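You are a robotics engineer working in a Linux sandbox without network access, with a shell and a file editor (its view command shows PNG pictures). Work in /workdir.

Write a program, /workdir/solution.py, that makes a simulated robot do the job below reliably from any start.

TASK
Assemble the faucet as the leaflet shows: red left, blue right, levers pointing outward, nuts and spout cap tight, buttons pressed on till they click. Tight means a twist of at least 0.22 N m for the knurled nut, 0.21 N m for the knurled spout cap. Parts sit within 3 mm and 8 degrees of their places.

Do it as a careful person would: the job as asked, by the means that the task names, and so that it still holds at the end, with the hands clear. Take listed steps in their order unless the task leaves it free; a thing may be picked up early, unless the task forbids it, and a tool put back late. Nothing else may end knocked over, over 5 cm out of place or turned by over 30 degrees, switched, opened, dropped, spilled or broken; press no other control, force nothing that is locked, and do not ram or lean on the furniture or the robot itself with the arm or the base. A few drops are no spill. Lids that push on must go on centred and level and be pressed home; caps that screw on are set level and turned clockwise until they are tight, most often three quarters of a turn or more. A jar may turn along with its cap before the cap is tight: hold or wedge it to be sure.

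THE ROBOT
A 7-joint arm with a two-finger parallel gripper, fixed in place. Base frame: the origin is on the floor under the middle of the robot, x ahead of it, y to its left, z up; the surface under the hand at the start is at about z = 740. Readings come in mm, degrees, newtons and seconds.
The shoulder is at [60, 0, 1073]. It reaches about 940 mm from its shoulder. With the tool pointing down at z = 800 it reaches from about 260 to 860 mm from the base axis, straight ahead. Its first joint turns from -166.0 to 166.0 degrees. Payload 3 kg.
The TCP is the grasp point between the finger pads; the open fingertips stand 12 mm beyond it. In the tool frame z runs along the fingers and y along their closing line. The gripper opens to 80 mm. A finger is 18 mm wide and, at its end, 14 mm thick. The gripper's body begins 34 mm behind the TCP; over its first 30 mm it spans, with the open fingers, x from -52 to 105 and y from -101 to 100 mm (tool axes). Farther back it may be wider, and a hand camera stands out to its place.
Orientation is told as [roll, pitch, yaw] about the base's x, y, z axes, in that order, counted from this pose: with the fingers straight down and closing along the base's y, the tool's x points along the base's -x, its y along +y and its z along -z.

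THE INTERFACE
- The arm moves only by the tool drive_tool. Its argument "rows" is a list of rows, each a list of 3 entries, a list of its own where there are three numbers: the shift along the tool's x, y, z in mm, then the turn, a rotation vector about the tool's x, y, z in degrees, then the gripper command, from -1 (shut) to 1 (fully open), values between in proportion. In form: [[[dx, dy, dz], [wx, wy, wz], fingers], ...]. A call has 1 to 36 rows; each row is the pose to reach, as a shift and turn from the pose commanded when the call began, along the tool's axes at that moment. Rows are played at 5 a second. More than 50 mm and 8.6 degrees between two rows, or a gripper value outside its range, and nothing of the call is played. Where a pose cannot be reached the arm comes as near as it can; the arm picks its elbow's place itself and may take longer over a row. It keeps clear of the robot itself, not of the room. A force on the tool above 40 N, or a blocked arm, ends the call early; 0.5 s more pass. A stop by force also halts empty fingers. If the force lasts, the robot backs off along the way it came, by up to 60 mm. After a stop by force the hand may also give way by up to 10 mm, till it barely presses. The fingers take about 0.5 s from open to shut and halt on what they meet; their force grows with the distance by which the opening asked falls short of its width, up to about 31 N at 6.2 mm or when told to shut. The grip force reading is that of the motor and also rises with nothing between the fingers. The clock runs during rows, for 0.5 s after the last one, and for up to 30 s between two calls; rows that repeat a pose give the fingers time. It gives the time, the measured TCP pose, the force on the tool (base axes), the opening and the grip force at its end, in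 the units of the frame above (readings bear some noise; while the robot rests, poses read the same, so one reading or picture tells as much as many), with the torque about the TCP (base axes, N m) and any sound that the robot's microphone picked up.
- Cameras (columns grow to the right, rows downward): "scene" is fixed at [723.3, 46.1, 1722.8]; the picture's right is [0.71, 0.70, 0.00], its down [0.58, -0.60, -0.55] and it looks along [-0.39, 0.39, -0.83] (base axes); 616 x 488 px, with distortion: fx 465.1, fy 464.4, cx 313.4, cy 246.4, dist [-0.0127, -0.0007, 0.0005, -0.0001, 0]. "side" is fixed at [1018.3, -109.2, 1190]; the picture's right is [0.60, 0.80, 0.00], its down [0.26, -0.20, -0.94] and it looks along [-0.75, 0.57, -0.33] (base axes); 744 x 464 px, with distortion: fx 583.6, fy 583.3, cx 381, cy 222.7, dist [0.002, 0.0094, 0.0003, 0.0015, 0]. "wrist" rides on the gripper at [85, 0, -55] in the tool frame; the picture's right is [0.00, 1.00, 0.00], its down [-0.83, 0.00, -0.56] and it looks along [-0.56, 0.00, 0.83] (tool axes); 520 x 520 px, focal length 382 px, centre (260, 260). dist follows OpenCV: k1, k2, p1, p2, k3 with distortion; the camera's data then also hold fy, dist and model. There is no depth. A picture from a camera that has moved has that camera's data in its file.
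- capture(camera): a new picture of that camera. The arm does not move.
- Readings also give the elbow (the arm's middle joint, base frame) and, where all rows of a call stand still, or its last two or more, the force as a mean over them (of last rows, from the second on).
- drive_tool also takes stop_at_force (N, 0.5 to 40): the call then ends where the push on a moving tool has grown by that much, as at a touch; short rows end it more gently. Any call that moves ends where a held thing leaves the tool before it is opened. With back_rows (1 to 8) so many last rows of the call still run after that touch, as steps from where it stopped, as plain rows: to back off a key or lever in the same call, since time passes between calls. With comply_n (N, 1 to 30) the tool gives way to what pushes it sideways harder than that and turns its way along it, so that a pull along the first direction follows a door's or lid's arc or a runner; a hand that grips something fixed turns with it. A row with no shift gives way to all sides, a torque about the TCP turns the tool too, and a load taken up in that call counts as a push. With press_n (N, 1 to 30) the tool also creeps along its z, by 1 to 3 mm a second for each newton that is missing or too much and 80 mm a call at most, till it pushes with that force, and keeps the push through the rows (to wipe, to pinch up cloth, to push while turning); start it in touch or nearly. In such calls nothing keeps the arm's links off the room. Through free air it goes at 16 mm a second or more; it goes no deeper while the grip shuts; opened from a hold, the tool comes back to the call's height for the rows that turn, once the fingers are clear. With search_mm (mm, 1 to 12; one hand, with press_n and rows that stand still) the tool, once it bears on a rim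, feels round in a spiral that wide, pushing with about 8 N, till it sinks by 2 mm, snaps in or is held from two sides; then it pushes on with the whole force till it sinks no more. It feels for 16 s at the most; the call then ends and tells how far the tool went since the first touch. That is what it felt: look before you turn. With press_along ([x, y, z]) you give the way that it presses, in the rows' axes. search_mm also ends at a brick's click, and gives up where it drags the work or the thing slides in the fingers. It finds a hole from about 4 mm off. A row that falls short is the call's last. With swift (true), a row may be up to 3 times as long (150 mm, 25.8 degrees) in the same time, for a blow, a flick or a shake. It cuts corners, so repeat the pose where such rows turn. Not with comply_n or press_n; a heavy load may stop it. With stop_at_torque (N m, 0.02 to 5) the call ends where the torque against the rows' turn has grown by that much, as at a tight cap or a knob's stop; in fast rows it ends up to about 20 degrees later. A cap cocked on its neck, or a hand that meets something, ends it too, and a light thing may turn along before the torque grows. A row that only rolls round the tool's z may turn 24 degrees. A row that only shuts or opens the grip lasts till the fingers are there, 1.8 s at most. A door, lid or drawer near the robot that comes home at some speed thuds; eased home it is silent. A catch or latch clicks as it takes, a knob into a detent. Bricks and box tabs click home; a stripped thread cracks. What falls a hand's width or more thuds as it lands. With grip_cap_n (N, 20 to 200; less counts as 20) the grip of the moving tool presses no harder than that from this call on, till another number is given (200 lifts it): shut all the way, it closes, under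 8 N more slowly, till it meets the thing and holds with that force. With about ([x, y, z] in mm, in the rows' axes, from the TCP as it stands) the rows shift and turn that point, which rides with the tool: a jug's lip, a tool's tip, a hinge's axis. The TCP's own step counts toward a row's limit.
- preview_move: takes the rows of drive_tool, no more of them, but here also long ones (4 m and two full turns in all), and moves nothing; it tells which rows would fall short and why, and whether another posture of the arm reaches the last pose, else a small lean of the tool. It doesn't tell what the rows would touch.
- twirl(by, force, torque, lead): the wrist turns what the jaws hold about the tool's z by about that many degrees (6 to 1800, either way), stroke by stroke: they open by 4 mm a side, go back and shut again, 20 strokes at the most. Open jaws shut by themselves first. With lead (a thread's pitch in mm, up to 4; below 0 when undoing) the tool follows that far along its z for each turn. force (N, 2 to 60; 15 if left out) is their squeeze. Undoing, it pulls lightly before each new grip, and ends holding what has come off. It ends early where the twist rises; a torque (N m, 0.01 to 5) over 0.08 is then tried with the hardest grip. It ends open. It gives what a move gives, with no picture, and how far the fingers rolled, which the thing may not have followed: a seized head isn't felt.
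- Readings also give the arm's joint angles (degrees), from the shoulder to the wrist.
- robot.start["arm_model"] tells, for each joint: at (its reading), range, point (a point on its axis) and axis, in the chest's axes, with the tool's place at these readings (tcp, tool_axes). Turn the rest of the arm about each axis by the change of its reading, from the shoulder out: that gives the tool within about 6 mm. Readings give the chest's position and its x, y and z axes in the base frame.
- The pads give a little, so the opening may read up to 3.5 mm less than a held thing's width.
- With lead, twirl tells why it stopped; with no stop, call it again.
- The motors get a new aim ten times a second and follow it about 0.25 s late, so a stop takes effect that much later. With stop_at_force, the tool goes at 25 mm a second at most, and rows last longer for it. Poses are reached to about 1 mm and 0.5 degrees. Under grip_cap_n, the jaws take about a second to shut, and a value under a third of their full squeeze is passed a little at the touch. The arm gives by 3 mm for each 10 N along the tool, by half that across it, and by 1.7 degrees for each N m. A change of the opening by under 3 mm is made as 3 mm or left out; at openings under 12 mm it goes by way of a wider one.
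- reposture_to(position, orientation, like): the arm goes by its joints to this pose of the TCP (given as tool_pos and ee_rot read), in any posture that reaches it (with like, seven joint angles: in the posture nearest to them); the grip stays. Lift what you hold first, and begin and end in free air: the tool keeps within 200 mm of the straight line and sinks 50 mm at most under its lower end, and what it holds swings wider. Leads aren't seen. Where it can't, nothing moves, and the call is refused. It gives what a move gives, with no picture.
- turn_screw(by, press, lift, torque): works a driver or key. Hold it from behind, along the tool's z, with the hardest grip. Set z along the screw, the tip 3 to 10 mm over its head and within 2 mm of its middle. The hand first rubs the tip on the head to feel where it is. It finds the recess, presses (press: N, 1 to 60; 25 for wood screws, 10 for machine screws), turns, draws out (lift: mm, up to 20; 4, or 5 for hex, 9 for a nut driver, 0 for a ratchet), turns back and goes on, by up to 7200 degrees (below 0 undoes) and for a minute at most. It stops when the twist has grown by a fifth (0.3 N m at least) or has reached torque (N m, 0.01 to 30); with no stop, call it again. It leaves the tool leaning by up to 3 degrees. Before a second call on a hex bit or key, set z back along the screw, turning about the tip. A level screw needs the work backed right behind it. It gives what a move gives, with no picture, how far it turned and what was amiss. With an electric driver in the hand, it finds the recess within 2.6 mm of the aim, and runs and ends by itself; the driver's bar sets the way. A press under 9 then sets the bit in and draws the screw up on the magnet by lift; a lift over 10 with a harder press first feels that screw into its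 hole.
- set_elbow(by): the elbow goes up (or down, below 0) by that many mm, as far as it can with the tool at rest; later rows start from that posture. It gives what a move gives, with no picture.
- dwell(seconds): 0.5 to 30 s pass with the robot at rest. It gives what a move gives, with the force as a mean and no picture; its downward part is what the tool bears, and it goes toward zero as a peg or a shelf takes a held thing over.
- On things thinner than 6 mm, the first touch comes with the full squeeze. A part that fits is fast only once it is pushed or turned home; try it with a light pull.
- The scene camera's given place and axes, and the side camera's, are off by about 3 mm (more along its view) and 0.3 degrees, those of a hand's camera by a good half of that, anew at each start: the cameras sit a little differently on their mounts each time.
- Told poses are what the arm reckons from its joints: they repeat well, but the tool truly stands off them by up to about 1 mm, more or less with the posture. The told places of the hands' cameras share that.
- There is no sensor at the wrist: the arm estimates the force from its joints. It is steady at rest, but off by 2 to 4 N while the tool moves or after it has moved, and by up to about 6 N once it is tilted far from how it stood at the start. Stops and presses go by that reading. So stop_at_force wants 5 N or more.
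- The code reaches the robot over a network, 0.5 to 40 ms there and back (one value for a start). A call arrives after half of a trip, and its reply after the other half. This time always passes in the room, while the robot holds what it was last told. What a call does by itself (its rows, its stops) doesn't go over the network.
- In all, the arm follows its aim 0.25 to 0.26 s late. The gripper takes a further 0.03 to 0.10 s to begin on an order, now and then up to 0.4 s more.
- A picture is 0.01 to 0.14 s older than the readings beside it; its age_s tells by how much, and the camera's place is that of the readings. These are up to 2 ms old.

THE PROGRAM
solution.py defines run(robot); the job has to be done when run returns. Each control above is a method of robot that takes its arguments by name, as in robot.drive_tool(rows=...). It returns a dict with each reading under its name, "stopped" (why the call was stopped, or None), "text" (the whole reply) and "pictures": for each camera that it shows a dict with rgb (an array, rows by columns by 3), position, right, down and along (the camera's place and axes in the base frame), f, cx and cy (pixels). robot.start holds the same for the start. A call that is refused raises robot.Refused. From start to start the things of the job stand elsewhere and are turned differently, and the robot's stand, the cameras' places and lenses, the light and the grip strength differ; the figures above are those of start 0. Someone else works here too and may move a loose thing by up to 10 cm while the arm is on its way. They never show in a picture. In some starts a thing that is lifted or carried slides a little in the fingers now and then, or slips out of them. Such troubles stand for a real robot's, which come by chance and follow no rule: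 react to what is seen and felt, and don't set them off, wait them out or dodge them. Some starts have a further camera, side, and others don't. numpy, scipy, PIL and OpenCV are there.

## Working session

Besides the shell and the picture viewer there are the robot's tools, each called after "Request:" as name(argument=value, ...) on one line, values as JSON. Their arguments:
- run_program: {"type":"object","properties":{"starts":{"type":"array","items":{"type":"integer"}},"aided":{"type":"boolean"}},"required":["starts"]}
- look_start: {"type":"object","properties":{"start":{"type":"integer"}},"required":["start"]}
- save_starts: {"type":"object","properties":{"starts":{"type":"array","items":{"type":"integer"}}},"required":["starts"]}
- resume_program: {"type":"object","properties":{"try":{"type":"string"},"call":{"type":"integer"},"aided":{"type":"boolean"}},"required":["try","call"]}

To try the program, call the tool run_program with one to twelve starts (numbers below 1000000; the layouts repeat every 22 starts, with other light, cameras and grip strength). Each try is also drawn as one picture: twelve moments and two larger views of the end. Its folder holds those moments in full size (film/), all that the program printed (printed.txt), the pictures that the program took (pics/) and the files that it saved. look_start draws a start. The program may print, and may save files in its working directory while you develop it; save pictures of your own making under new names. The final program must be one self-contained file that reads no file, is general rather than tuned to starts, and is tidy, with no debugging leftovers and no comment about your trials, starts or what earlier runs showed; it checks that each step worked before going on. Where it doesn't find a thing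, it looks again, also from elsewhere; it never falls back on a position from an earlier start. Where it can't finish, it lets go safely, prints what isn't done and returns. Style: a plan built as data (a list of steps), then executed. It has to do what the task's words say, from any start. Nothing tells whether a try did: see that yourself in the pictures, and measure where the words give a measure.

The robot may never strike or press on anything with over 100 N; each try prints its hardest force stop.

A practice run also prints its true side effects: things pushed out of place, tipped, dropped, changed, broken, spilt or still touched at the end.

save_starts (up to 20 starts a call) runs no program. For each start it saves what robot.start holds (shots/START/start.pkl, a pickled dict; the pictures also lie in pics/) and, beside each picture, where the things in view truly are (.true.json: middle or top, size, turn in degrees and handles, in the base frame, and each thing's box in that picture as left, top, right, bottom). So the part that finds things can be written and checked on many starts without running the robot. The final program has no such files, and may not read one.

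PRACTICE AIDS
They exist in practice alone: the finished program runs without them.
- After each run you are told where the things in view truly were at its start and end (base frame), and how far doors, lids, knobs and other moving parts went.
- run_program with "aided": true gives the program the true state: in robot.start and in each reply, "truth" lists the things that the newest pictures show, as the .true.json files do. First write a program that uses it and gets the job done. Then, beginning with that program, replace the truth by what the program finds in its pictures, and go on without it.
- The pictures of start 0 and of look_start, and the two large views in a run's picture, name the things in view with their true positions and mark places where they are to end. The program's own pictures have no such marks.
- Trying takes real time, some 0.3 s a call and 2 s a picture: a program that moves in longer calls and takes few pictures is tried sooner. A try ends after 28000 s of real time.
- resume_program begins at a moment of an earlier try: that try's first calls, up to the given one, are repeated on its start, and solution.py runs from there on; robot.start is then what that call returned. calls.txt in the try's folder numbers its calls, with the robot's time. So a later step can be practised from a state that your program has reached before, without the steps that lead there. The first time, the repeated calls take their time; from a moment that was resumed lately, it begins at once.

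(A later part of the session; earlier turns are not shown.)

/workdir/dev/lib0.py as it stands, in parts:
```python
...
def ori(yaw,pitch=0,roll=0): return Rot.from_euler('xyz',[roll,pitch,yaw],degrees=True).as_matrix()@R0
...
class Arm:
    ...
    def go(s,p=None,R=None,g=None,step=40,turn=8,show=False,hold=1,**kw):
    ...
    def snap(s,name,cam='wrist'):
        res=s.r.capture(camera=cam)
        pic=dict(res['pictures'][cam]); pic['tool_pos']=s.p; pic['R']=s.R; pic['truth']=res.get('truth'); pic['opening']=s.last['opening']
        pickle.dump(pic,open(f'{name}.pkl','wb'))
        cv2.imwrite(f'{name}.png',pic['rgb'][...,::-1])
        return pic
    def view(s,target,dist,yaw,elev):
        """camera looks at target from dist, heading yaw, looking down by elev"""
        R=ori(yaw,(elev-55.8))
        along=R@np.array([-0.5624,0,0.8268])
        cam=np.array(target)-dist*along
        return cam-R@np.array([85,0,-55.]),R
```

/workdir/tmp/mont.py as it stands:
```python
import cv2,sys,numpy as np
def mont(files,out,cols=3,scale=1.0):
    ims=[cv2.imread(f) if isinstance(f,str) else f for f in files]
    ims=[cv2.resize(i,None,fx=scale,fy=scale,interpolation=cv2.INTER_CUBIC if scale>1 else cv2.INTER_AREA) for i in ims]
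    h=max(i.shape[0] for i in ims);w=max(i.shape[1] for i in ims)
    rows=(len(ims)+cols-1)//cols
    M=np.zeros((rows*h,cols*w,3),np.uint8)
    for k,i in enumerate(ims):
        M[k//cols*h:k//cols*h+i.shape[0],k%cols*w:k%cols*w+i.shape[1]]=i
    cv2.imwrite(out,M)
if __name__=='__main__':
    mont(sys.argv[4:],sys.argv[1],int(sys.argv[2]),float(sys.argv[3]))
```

View /workdir/tmp/a.png

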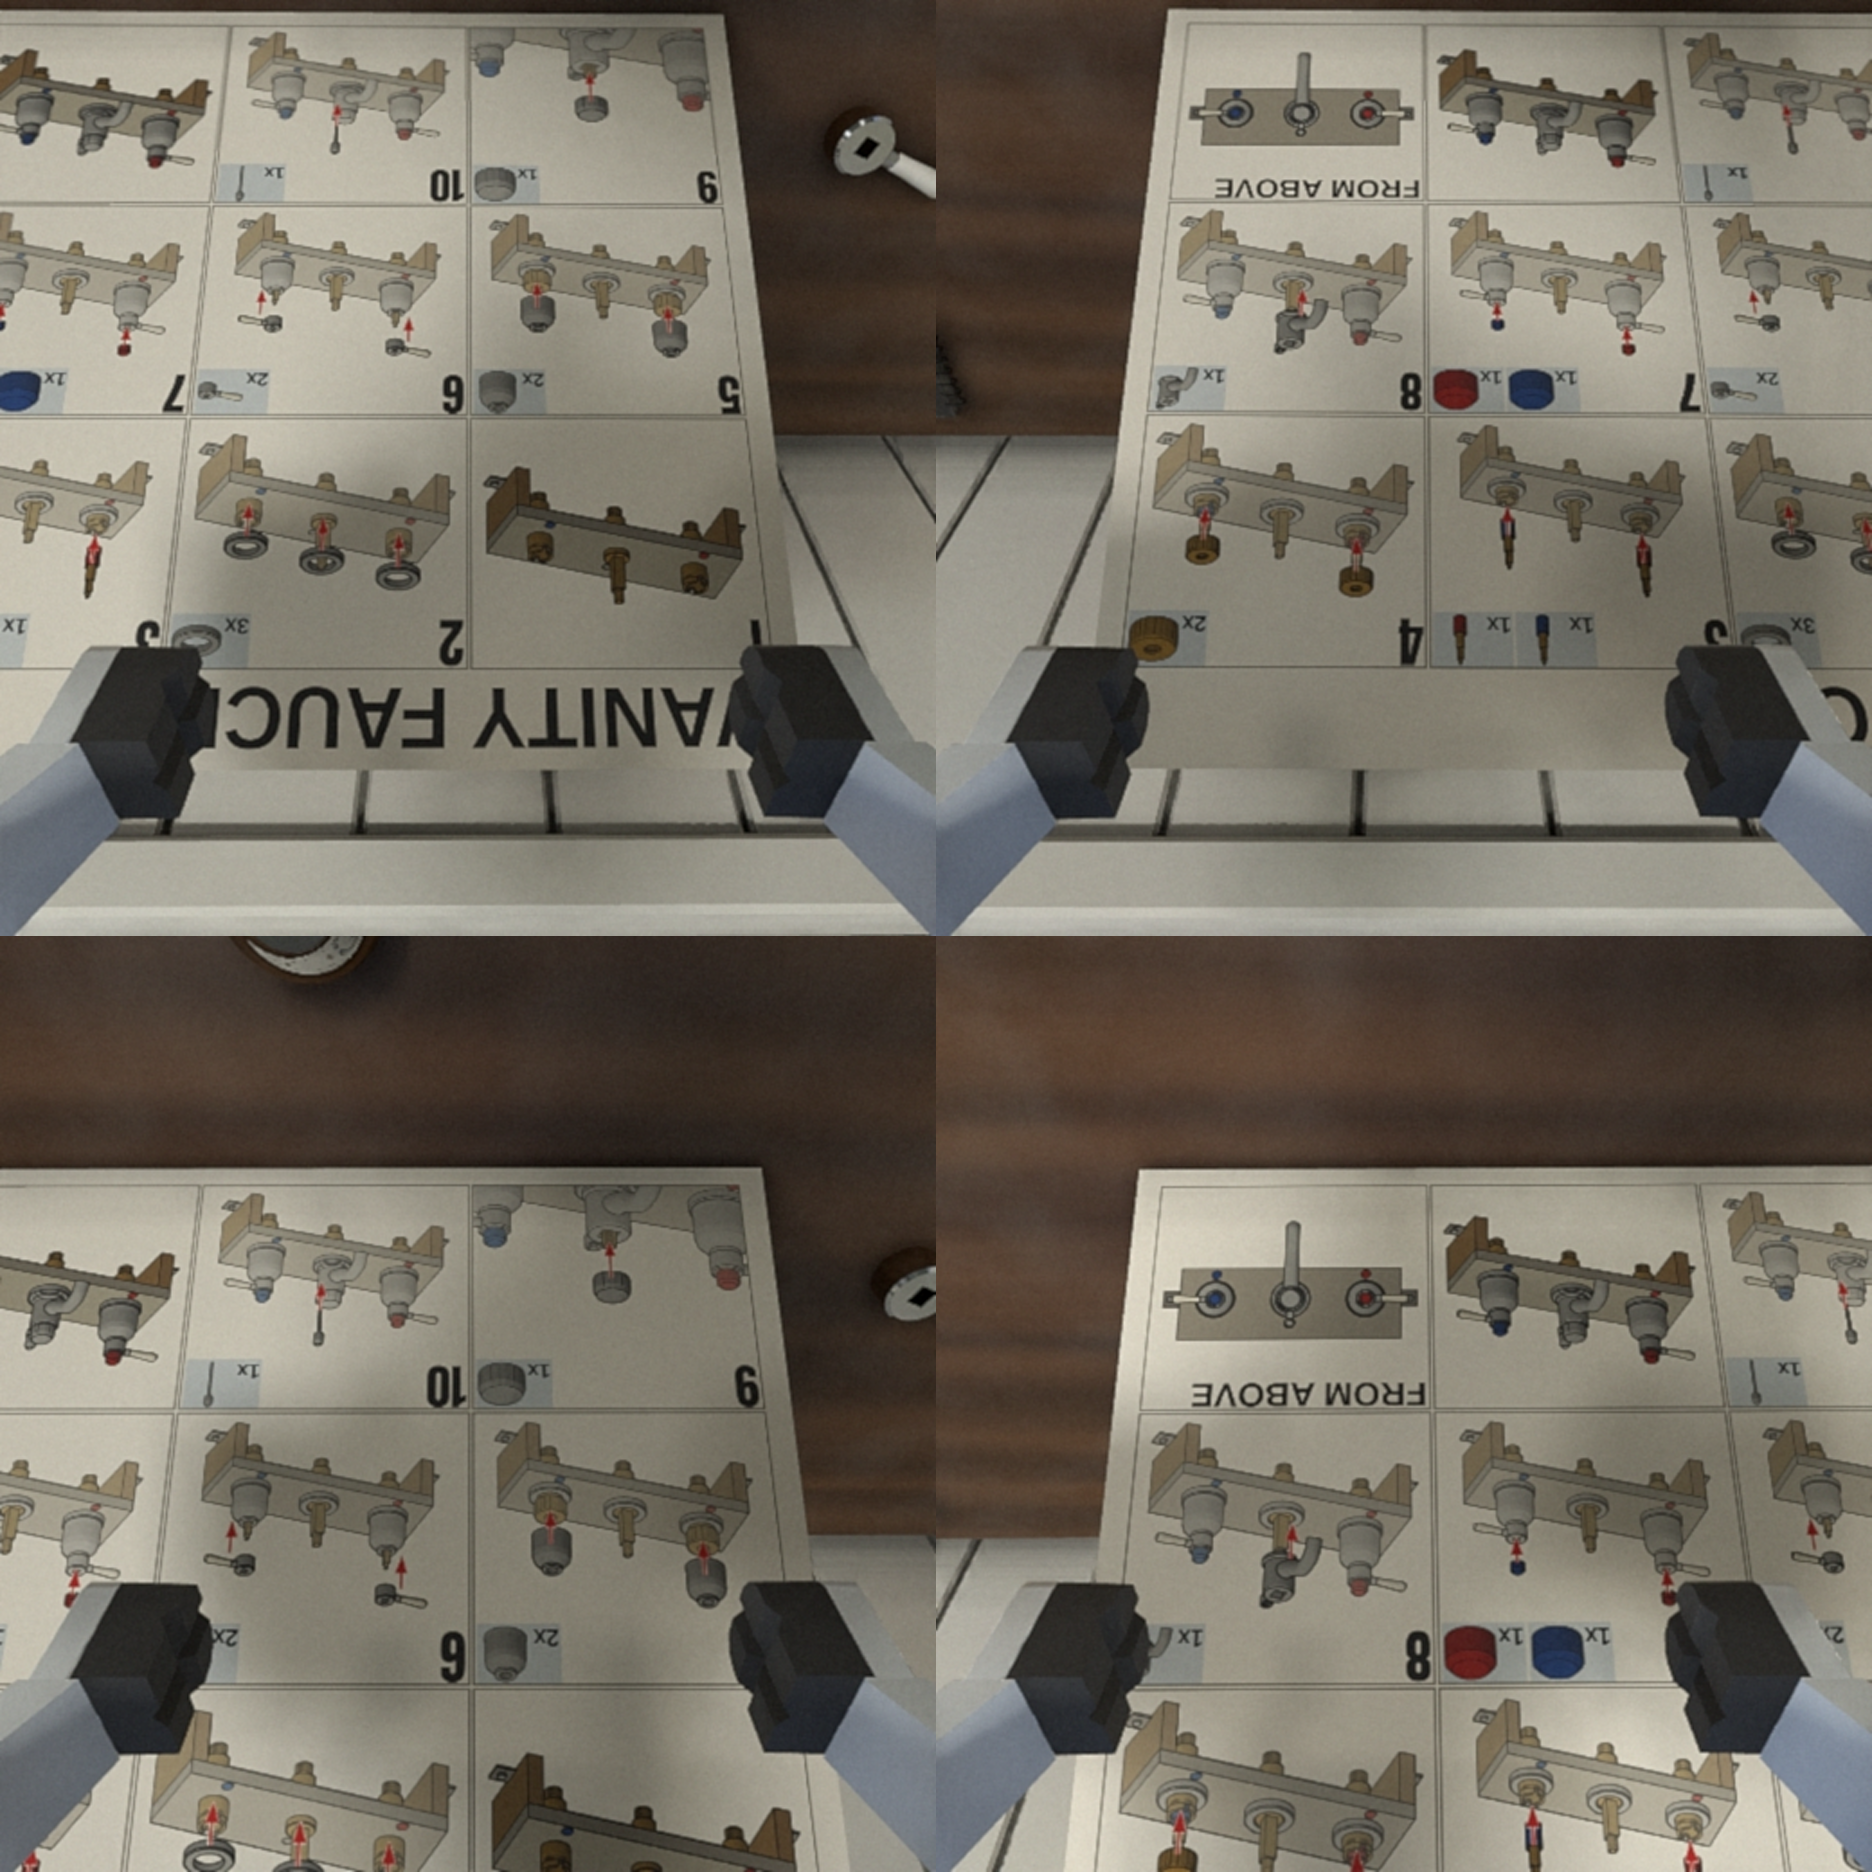

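View /workdir/tmp/b.png

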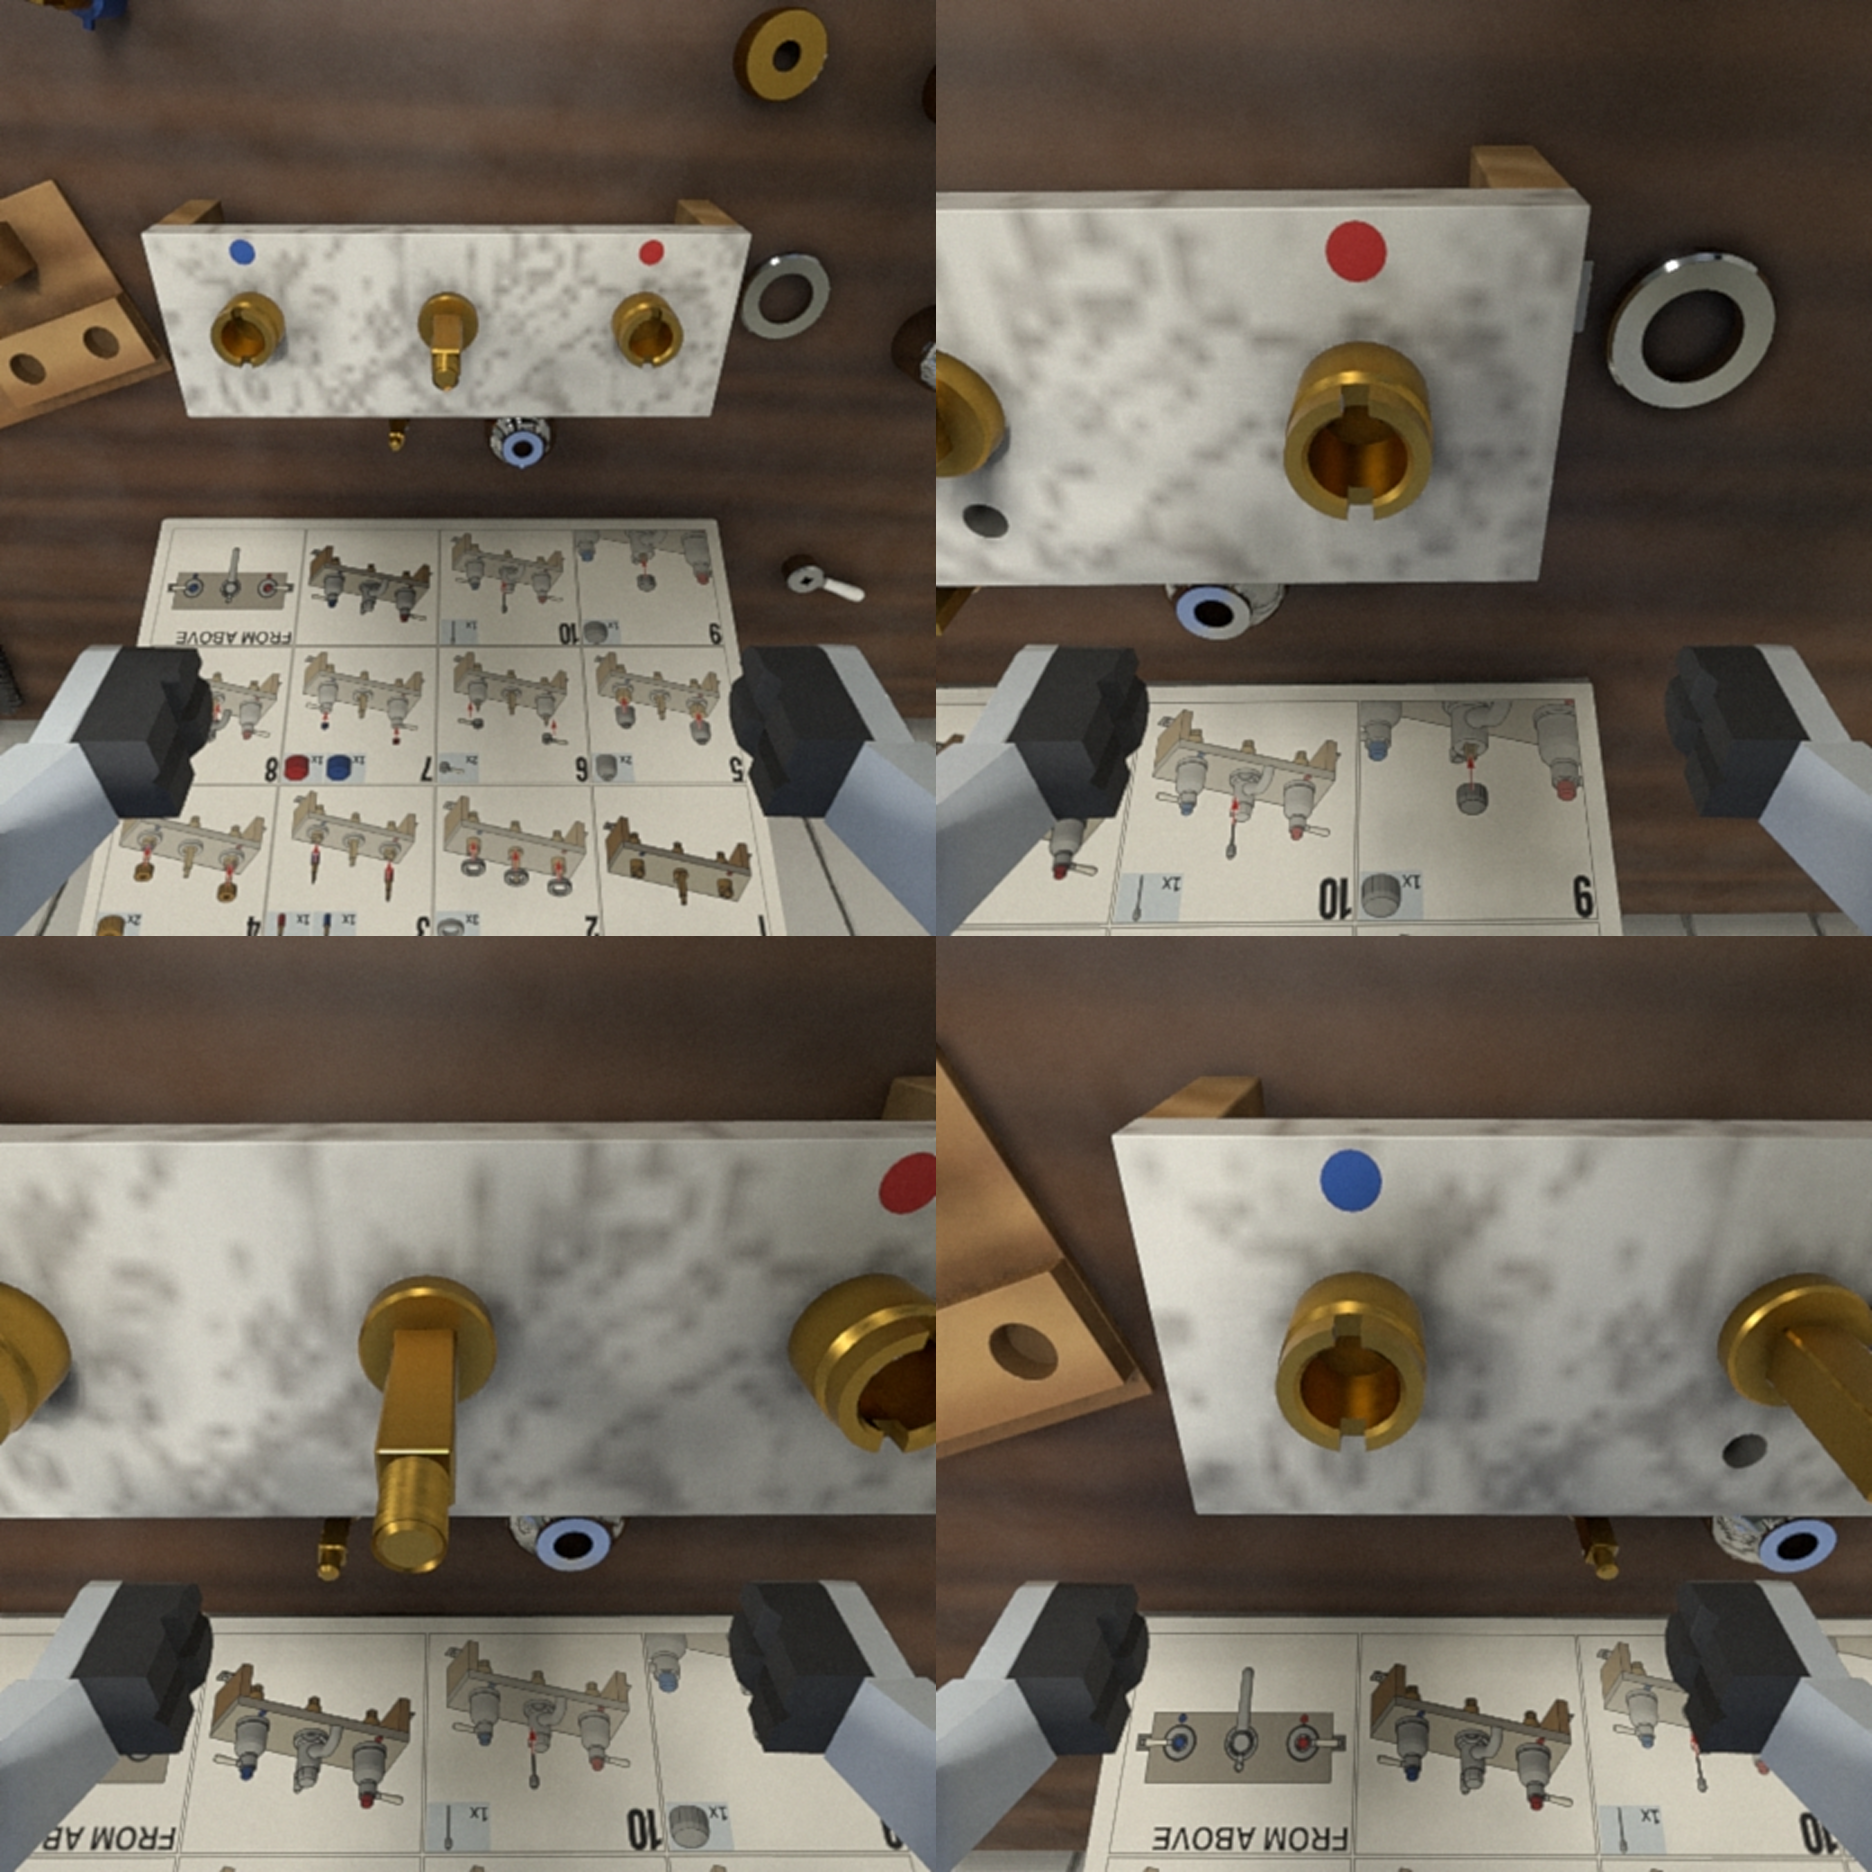

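```bash
cd /workdir; R=runs/004_start0; python3 - <<'E'
import sys;sys.path.insert(0,'tmp')
from mont import *
R='runs/004_start0/'
ims=[cv2.imread(R+n+'.png') for n in 'spout cap rod cart btn nut bell ring lever'.split()]
o=[cv2.resize(ims[0],(480,480))]+[cv2.resize(i[130:390,130:390],(480,480),interpolation=cv2.INTER_CUBIC) for i in ims[1:]]
o[2]=cv2.resize(ims[2][100:460,80:440],(480,480));o[8]=cv2.resize(ims[8][100:460,80:440],(480,480))
mont(o,'tmp/a.png',3,1)
E
```

```text
(no output)
```

View /workdir/tmp/a.png

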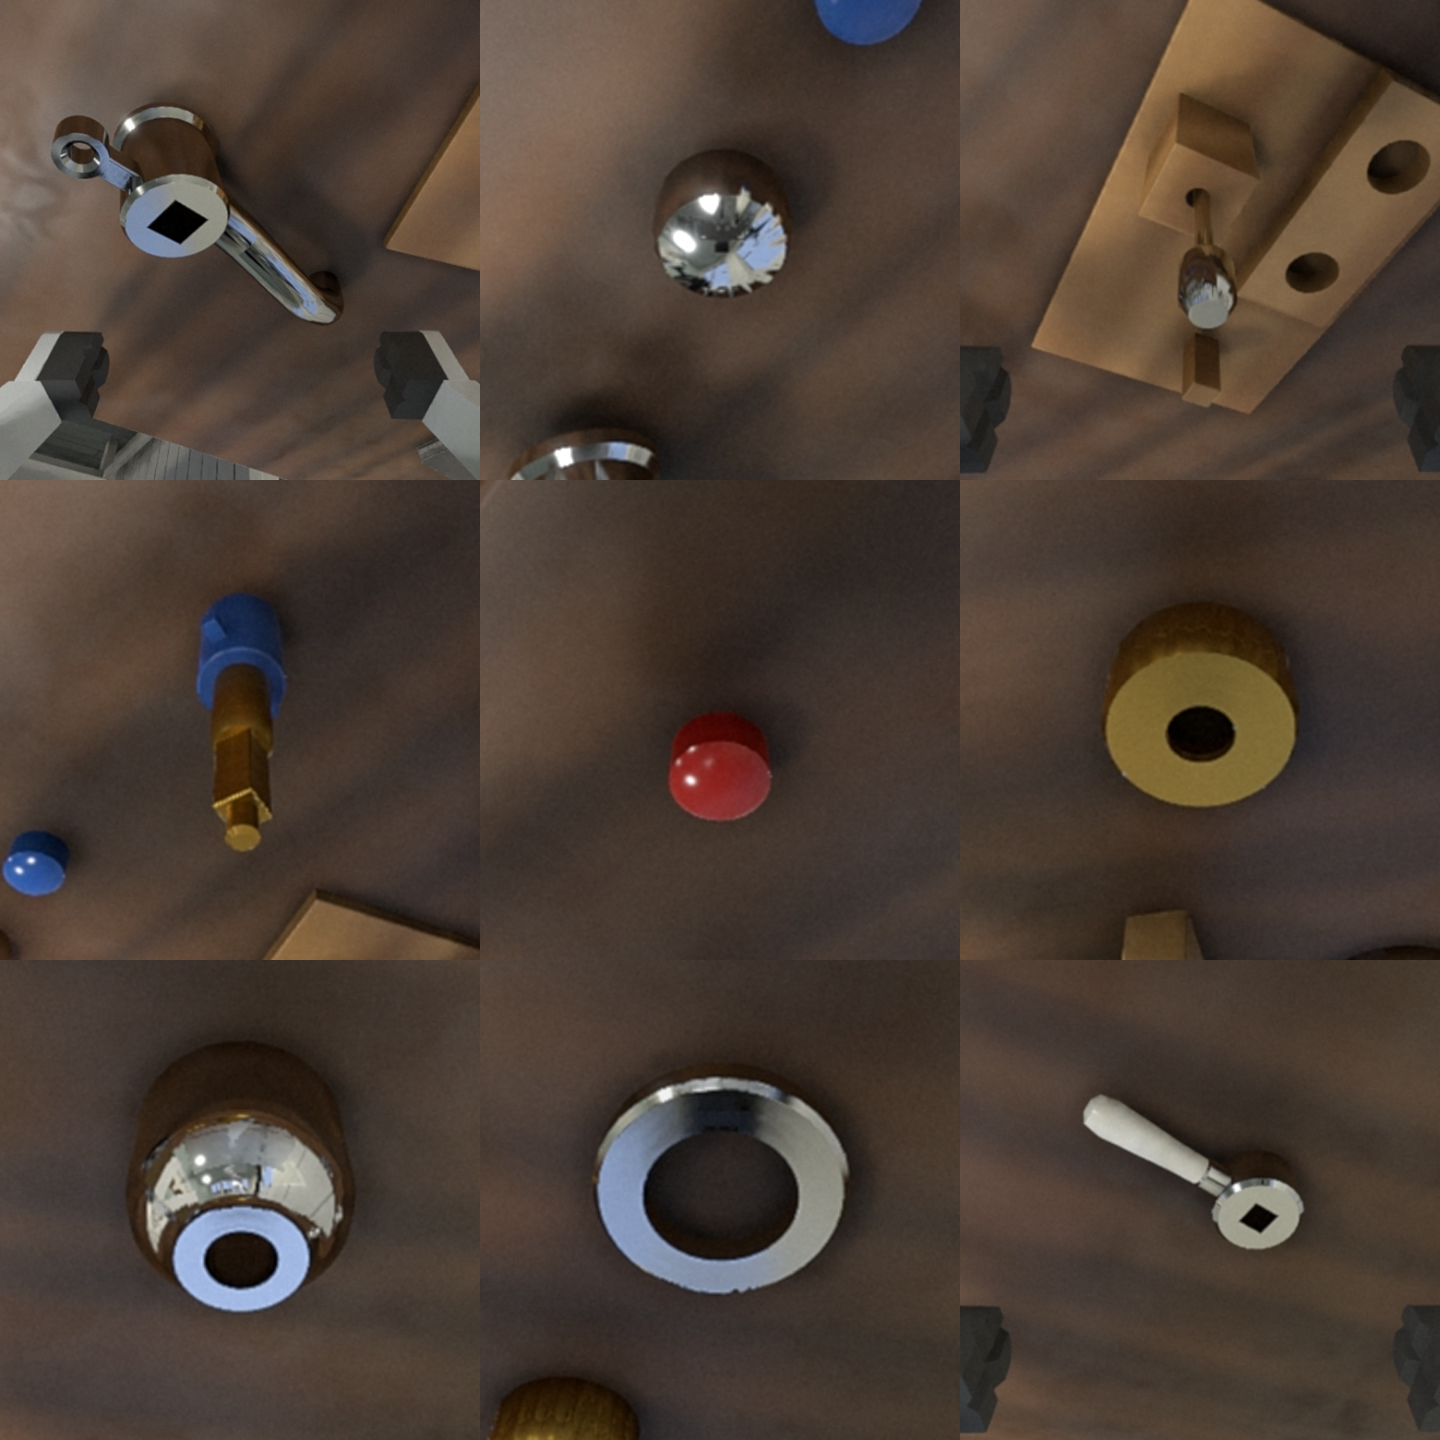

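```bash
cd /workdir; cat dev/lib0.py > solution.py; cat >> solution.py <<'E'
def run(robot):
    a=Arm(robot)
    a.go([250,480,1050],ori(90))
    k=0
    for yaw,el,d in [(90,56,260),(45,56,260),(0,56,260),(-45,56,260),(-90,70,260),(0,80,260),(90,85,260),(135,56,260),(180,56,260),(135,70,300),(90,35,260),(60,25,240)]:
        p,R=a.view([251,540,815],d,yaw,el)
        a.go(p,R,hold=2); a.snap(f'deck{k}'); k+=1
    for k,(x,yaw,el) in enumerate([(150,90,30),(150,30,40),(251,60,30),(352,90,30),(352,130,45)]):
        p,R=a.view([x,540,830],170,yaw,el)
        a.go(p+[0,0,40],R);a.go(p,R,hold=2); a.snap(f'near{k}')
    a.go([400,450,1000],ori(60))
    for nm,(x,y,z),views in [('cart',(419,392,785),[(74,25),(-16,25),(30,70)]),('spout',(678,468,770),[(-12,25),(78,30),(120,60),(30,80)]),('rod',(514,519,800),[(60,25),(0,40)]),('cap',(579,408,752),[(0,25),(60,40)]),('btn',(342,320,746),[(0,25)]),('nut',(-23,431,750),[(90,25)]),('bell',(-61,577,763),[(120,25),(170,40)]),('ring',(-256,505,744),[(130,25)]),('lever',(-209,621,749),[(74,28),(150,45)])]:
        for k,(yaw,el) in enumerate(views):
            p,R=a.view([x,y,z],190 if nm=='spout' else 165,yaw,el)
            a.go([p[0],p[1],960],R);a.go(p,R,hold=2); a.snap(f'{nm}{k}'); a.go([p[0],p[1],960],R)
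    c=robot.start['pictures']['side']
    a.go([0,500,1100],ori(90));a.go([400,400,1100],ori(45))
    P=np.array(c['position'])+420*np.array([-0.8,0.6,0]);P[2]=1100
    for k,yaw in enumerate([143-90,143-180,143]):
        a.go(P,ori(yaw),hold=2,show=True); a.snap(f'hand{k}','side')
    for g in (0,-1):
        a.go(g=g,hold=4,show=True); a.snap(f'fing{g+1}'); a.snap(f'hand{g+5}','side')
E
```

```text
(no output)
```

Request:
run_program(starts=[0], aided=true)

```text
start 0: the program ran to its end; ended at 171 s after 127 calls; force stops 0; side effects: none; picture: runs/005_start0/film.png
truly, at the start (base frame, mm): base ring middle [44.0, 546.0, 744.0], turned -155.0 degrees; base ring middle [-256.0, 505.0, 744.0], turned -137.0 degrees; base ring middle [-53.0, 342.0, 744.0], turned 155.0 degrees; red cartridge middle [282.0, 609.0, 780.0], turned 83.0 degrees; bell cover middle [205.0, 631.0, 763.0], turned 21.0 degrees; lever handle middle [-48.0, 782.0, 749.0], turned 156.0 degrees; blue cartridge middle [419.0, 392.0, 780.0], turned 164.0 degrees; bell cover middle [-61.0, 577.0, 763.0], turned -72.0 degrees; lever handle middle [-209.0, 621.0, 749.0], turned -16.0 degrees; spout middle [678.0, 468.0, 765.0], turned 168.0 degrees; lift rod middle [514.0, 519.0, 790.0], turned 19.0 degrees; knurled nut middle [82.0, 418.0, 750.0], turned -52.0 degrees; red button middle [342.0, 320.0, 746.0], turned -151.0 degrees; knurled nut middle [-23.0, 431.0, 750.0], turned -47.0 degrees; blue button middle [523.0, 401.0, 746.0], turned 30.0 degrees; knurled spout cap middle [579.0, 408.0, 750.0], turned 14.0 degrees
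truly, at the end (base frame, mm): base ring middle [44.0, 546.0, 744.0], turned -155.0 degrees; base ring middle [-256.0, 505.0, 744.0], turned -137.0 degrees; base ring middle [-53.0, 342.0, 744.0], turned 155.0 degrees; red cartridge middle [282.0, 609.0, 780.0], turned 83.0 degrees; bell cover middle [205.0, 631.0, 763.0], turned 21.0 degrees; lever handle middle [-48.0, 782.0, 749.0], turned 156.0 degrees; blue cartridge middle [419.0, 392.0, 780.0], turned 164.0 degrees; bell cover middle [-61.0, 577.0, 763.0], turned -72.0 degrees; lever handle middle [-209.0, 621.0, 749.0], turned -16.0 degrees; spout middle [678.0, 468.0, 765.0], turned 168.0 degrees; lift rod middle [514.0, 519.0, 790.0], turned 19.0 degrees; knurled nut middle [82.0, 418.0, 750.0], turned -52.0 degrees; red button middle [342.0, 320.0, 746.0], turned -151.0 degrees; knurled nut middle [-23.0, 431.0, 750.0], turned -47.0 degrees; blue button middle [523.0, 401.0, 746.0], turned 30.0 degrees; knurled spout cap middle [579.0, 408.0, 750.0], turned 14.0 degrees
clock: 159.6 | tool_pos: [680.0, 141.2, 1099.9] | ee_rot: [0.0, 0.0, 52.7] | force: [-0.1, 0.7, -1.0] | mean force: [-0.18, 0.19, -0.81] | torque: [-0.08, 0.07, -0.06] | opening: 80.0 | grip_force: 0.0 | joint angles: [-48.2, 52.2, 89.4, 91.7, -52.2, 88.6, -10.1] | elbow: [288.0, -132.0, 1266.0] | joints allow a turn about the tool's z of: [140.0, -200.0] | chest position: [0.0, 0.0, 1073.0] | chest axes: [[1.0, 0.0, 0.0], [0.0, 1.0, 0.0], [0.0, 0.0, 1.0]]
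clock: 163.0 | tool_pos: [682.3, 142.7, 1099.5] | ee_rot: [-0.1, 0.2, -37.1] | force: [0.6, 1.1, 0.4] | mean force: [0.64, 0.92, 0.45] | torque: [-0.09, 0.04, -0.05] | opening: 80.0 | grip_force: 0.1 | joint angles: [-45.8, 39.5, 77.9, 92.1, -38.9, 80.8, 73.3] | elbow: [266.9, -97.0, 1306.1] | joints allow a turn about the tool's z of: [50.0, -290.0] | chest position: [0.0, 0.0, 1073.0] | chest axes: [[1.0, 0.0, 0.0], [0.0, 1.0, 0.0], [0.0, 0.0, 1.0]]
clock: 167.5 | tool_pos: [682.8, 143.6, 1100.6] | ee_rot: [0.1, 0.3, -144.1] | force: [-0.7, 0.8, 0.0] | torque: [-0.12, -0.02, 0.06] | opening: 80.0 | grip_force: 0.1 | joint angles: [65.0, 86.3, -116.7, 88.7, 86.8, 116.5, 118.8] | elbow: [259.0, 252.9, 1130.1] | out of reach, approached as far as the arm can: row 15 (row 15: joint 7 at its end (1 is at the shoulder); short by 0.0 mm and 10.0 degrees) | joints allow a turn about the tool's z of: [0.0, -330.0] | chest position: [0.0, 0.0, 1073.0] | chest axes: [[1.0, 0.0001, 0.0], [-0.0001, 1.0, 0.0], [0.0, 0.0, 1.0]]
clock: 169.2 | tool_pos: [683.0, 142.9, 1100.5] | ee_rot: [0.1, 0.3, -144.1] | force: [-0.4, 0.6, -0.7] | mean force: [-0.23, 0.7, -0.45] | torque: [-0.09, 0.0, 0.04] | opening: 40.0 | grip_force: 0.0 | joint angles: [65.0, 86.3, -116.6, 88.8, 86.8, 116.5, 118.7] | elbow: [259.1, 251.8, 1130.1] | joints allow a turn about the tool's z of: [0.0, -330.0] | chest position: [0.0, 0.0, 1073.0] | chest axes: [[1.0, 0.0, 0.0], [0.0, 1.0, 0.0], [0.0, 0.0, 1.0]]
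clock: 171.0 | tool_pos: [683.0, 142.9, 1100.5] | ee_rot: [0.1, 0.3, -144.1] | force: [-0.3, 0.6, -0.5] | mean force: [-0.27, 0.67, -0.54] | torque: [-0.09, 0.01, 0.05] | opening: 0.0 | grip_force: 23.9 | joint angles: [65.0, 86.3, -116.6, 88.7, 86.8, 116.5, 118.7] | elbow: [259.1, 251.8, 1130.1] | joints allow a turn about the tool's z of: [0.0, -330.0] | chest position: [0.0, 0.0, 1073.0] | chest axes: [[1.0, 0.0, 0.0], [0.0, 1.0, 0.0], [0.0, 0.0, 1.0]]
```

```bash
cd /workdir; python3 - <<'E'
import sys;sys.path.insert(0,'tmp')
from mont import *
R='runs/005_start0/'
ims=[cv2.resize(cv2.imread(R+f'hand{n}.png')[0:290,200:560],None,fx=1.5,fy=1.5,interpolation=cv2.INTER_CUBIC) for n in (0,1,4)]
ims+=[cv2.imread(R+n+'.png')[85:] for n in ('fing0','fing1','near1')]
mont(ims,'tmp/a.png',3,1)
ims=[cv2.imread(R+n+'.png')[80:440,80:440] for n in 'cart0 cart1 spout0 spout1 spout2 rod0 cap0 bell0 lever0 near0 near2 near3'.split()]
mont(ims,'tmp/b.png',4,1.1)
E
```

```text
(no output)
```

View /workdir/tmp/a.png

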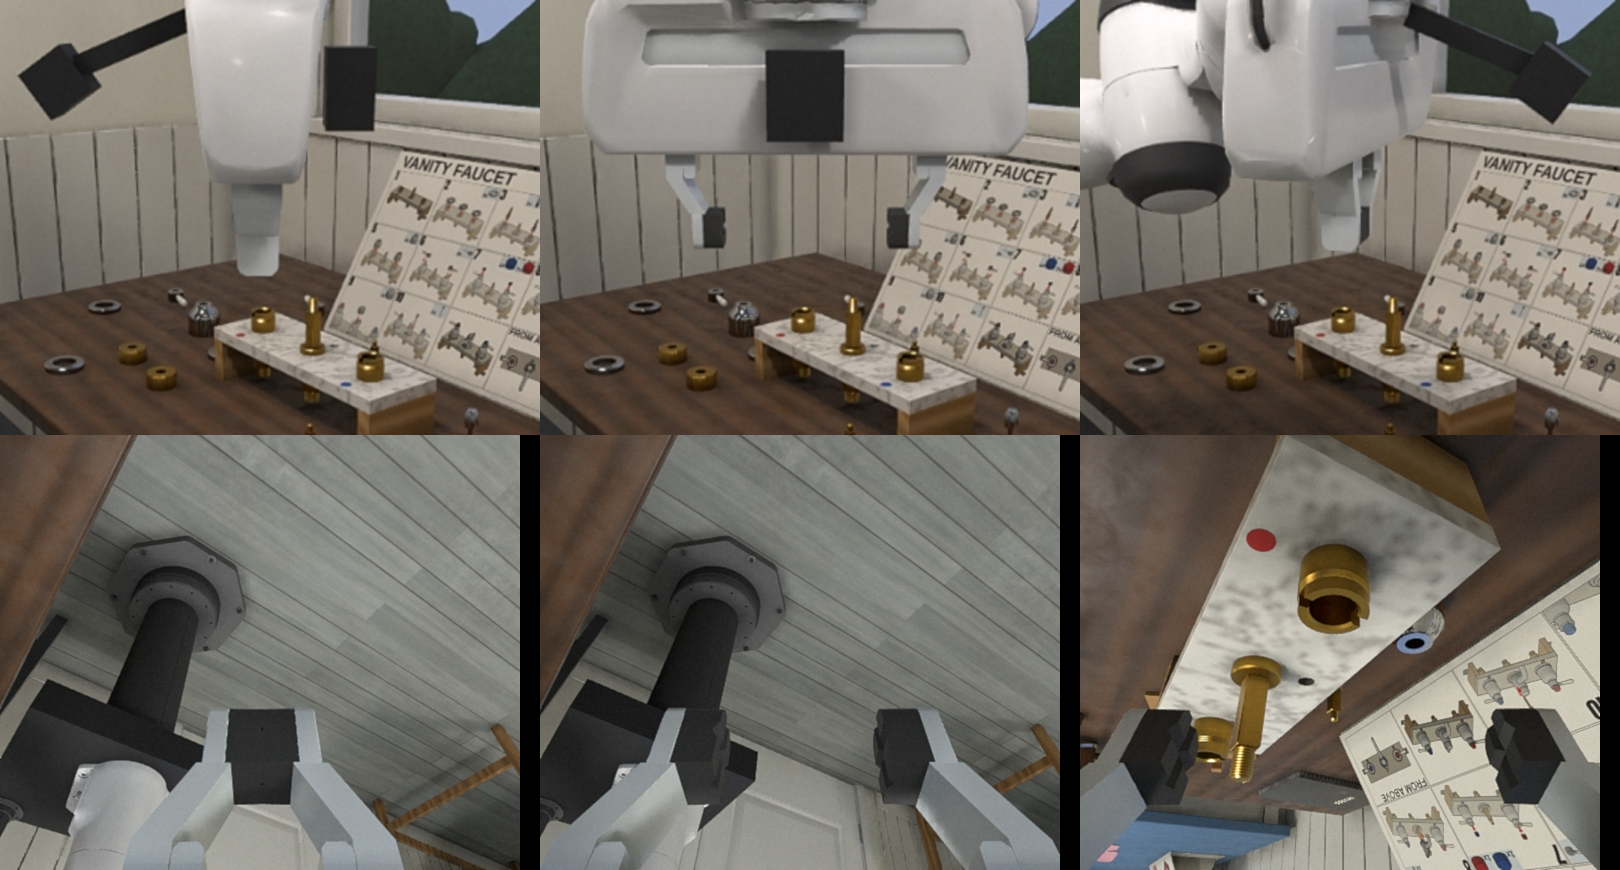

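View /workdir/tmp/b.png

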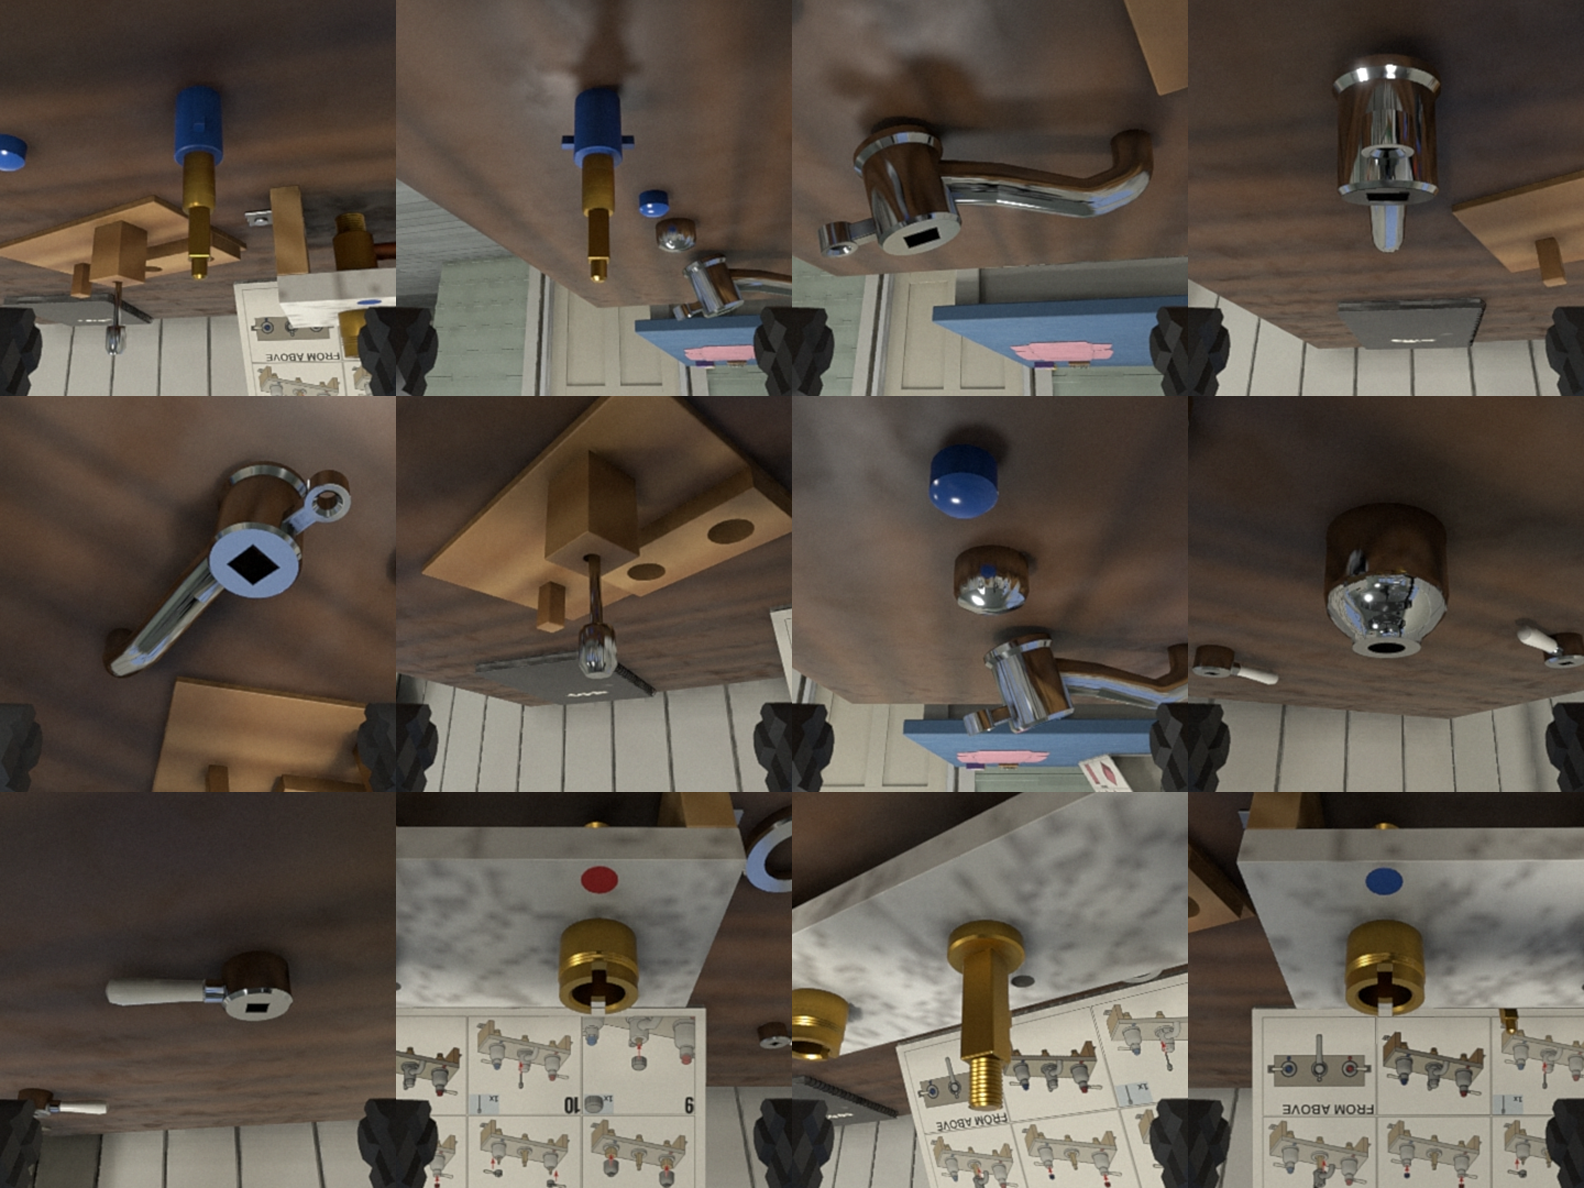

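```bash
cd /workdir; cat > dev/meas.py <<'E'
import sys;sys.path.insert(0,'/workdir/dev');sys.path.insert(0,'/workdir/tmp')
from lib0 import *
from mont import mont
from scipy.optimize import least_squares
def load(f):
    p=pickle.load(open(f,'rb'));return p
def cam(p,corr=np.zeros(6)):
    C=np.array([p['right'],p['down'],p['along']]).T
    u,_,vt=np.linalg.svd(C);C=u@vt
    return np.array(p['position'])+C@corr[:3],C@Rot.from_rotvec(corr[3:],degrees=True).as_matrix()
def proj(p,P,corr=np.zeros(6)):
    o,C=cam(p,corr);d=(np.asarray(P,float)-o)@C
    return np.stack([p['cx']+p['f']*d[...,0]/d[...,2],p['cy']+p['f']*d[...,1]/d[...,2]],-1)
def rect(p,O,U,V,ru,rv,s,corr=np.zeros(6),grid=10):
    us=np.arange(ru[0],ru[1],1/s);vs=np.arange(rv[1],rv[0],-1/s)
    A,B=np.meshgrid(us,vs);P=np.array(O)+A[...,None]*np.array(U)+B[...,None]*np.array(V)
    uv=proj(p,P,corr).astype(np.float32)
    im=cv2.remap(p['rgb'][...,::-1].copy(),uv[...,0],uv[...,1],cv2.INTER_CUBIC)
    im=(255*(im/255.)**0.7).astype(np.uint8)
    if grid:
        o=im.copy()
        for u in range(int(np.ceil(ru[0]/grid))*grid,int(ru[1]),grid):
            x=int(round((u-ru[0])*s));cv2.line(o,(x,0),(x,im.shape[0]),(0,255,0),1);cv2.putText(im,str(u),(x+2,10),0,0.35,(255,255,255));cv2.putText(o,str(u),(x+2,10),0,0.35,(255,255,255))
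        for v in range(int(np.ceil(rv[0]/grid))*grid,int(rv[1]),grid):
            y=int(round((rv[1]-v)*s));cv2.line(o,(0,y),(im.shape[1],y),(0,255,0),1);cv2.putText(im,str(v),(0,y-2),0,0.35,(255,255,255));cv2.putText(o,str(v),(0,y-2),0,0.35,(255,255,255))
        im=cv2.addWeighted(im,0.7,o,0.3,0)
    return im
def dot(p,P,col):
    u,v=proj(p,P);im=p['rgb'].astype(float)
    if not(20<u<500 and 20<v<500):return None
    u0,v0=int(u)-30,int(v)-30
    if u0<0 or v0<0: return None
    w=im[v0:v0+60,u0:u0+60]
    sc=(w[...,0]-w[...,1]*1.0)/(w.sum(-1)+10) if col=='r' else (w[...,2]-w[...,0])/(w.sum(-1)+10)
    m=(sc>(0.3 if col=='r' else 0.15)).astype(np.uint8)
    n,l,st,c=cv2.connectedComponentsWithStats(m)
    if n<2:return None
    k=1+np.argmin(np.linalg.norm(c[1:]-30,axis=1)-np.sqrt(st[1:,4]))
    M=cv2.dilate((l==k).astype(np.uint8),np.ones((5,5)))>0
    ring=(cv2.dilate(M.astype(np.uint8),np.ones((3,3)))>0)&~M
    ch=w[...,1] if col=='r' else w[...,0]
    fg=np.median(ch[l==k]);bg=np.median(ch[ring])
    a=np.clip((bg-ch)/(bg-fg)*1.6-0.3,0,1)*M
    yy,xx=np.mgrid[:w.shape[0],:w.shape[1]]
    return np.array([u0+(a*xx).sum()/a.sum(),v0+(a*yy).sum()/a.sum()]),a.sum()
if __name__=='__main__':
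    R='/workdir/runs/005_start0/'
    ps=[load(R+f'deck{k}.pkl') for k in range(12)]+[load(R+f'near{k}.pkl') for k in range(5)]
    p=ps[0];C=np.array([p['right'],p['down'],p['along']]).T
    for p in ps[:3]: print(p['R'].T@(np.array(p['position'])-p['tool_pos']),(p['R'].T@np.array([p['right'],p['down'],p['along']]).T).T.round(4).tolist())
    D=np.array([[150,503,808],[352,503,808.]])
    obs=[]
    for i,p in enumerate(ps):
        for j,c in enumerate('rb'):
            r=dot(p,D[j],c)
            if r is not None and r[1]>60: obs.append((i,j,r[0]))
    def f(x): return np.concatenate([proj(ps[i],x[6+3*j:9+3*j],x[:6])-uv for i,j,uv in obs]+[x[:3]/2*0.3,x[3:6]/0.2*0.3])
    s=least_squares(f,np.r_[np.zeros(6),D.ravel()],loss='soft_l1',f_scale=0.5)
    print(s.x.round(2));print([(i,j,r.round(1).tolist()) for (i,j,uv),r in zip(obs,s.fun.reshape(-1,2))])
    print(np.sqrt(np.diag(np.linalg.inv(s.jac.T@s.jac))).round(2)*0.3)
    np.save('/workdir/tmp/corr0.npy',s.x[:6])
E
python3 dev/meas.py
```

```text
[ 84.99343442   1.24293929 -54.6996454 ] [[0.0008, 1.0, 0.0027], [-0.8269, 0.0022, -0.5623], [-0.5624, -0.0017, 0.8269]]
[ 85.98418459   0.61146171 -54.80115067] [[0.0001, 1.0, 0.0008], [-0.8262, 0.0006, -0.5635], [-0.5634, -0.0005, 0.8262]]
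[ 85.89625704  -0.23367712 -54.84987166] [[0.0002, 1.0, -0.0003], [-0.8262, -0.0001, -0.5633], [-0.5633, 0.0003, 0.8262]]
[-5.9000e-01  2.3300e+00 -1.6000e+00  4.0000e-02  8.0000e-02  1.2000e-01
  1.4748e+02  4.9874e+02  8.1211e+02  3.5183e+02  4.9859e+02  8.1245e+02]
[(0, 0, [-0.2, -0.0]), (0, 1, [0.1, -0.2]), (1, 0, [-0.3, -0.0]), (1, 1, [0.2, -0.4]), (2, 0, [0.7, 0.3]), (2, 1, [0.2, -0.2]), (3, 0, [-19.8, 13.1]), (3, 1, [-0.2, -0.0]), (4, 0, [0.5, -0.3]), (4, 1, [0.1, -0.5]), (5, 0, [0.5, -0.2]), (5, 1, [0.3, -0.4]), (6, 0, [-0.1, -0.2]), (6, 1, [0.6, -0.2]), (7, 0, [-0.4, -0.0]), (7, 1, [-0.0, -0.1]), (8, 0, [0.0, 0.3]), (8, 1, [0.1, 0.7]), (9, 0, [0.1, 0.3]), (9, 1, [0.4, 0.3]), (10, 0, [-0.6, 0.3]), (10, 1, [-0.4, 0.0]), (11, 0, [-1.8, 0.2]), (11, 1, [-0.3, -0.1]), (12, 0, [0.1, -0.2]), (13, 0, [0.4, 0.3]), (14, 0, [4.0, -2.6]), (14, 1, [-0.4, 0.2]), (15, 1, [-0.7, 0.9]), (16, 1, [-0.2, -0.1])]
[0.228 0.33  0.291 0.054 0.048 0.051 0.12  0.123 0.213 0.111 0.126 0.21 ]
```

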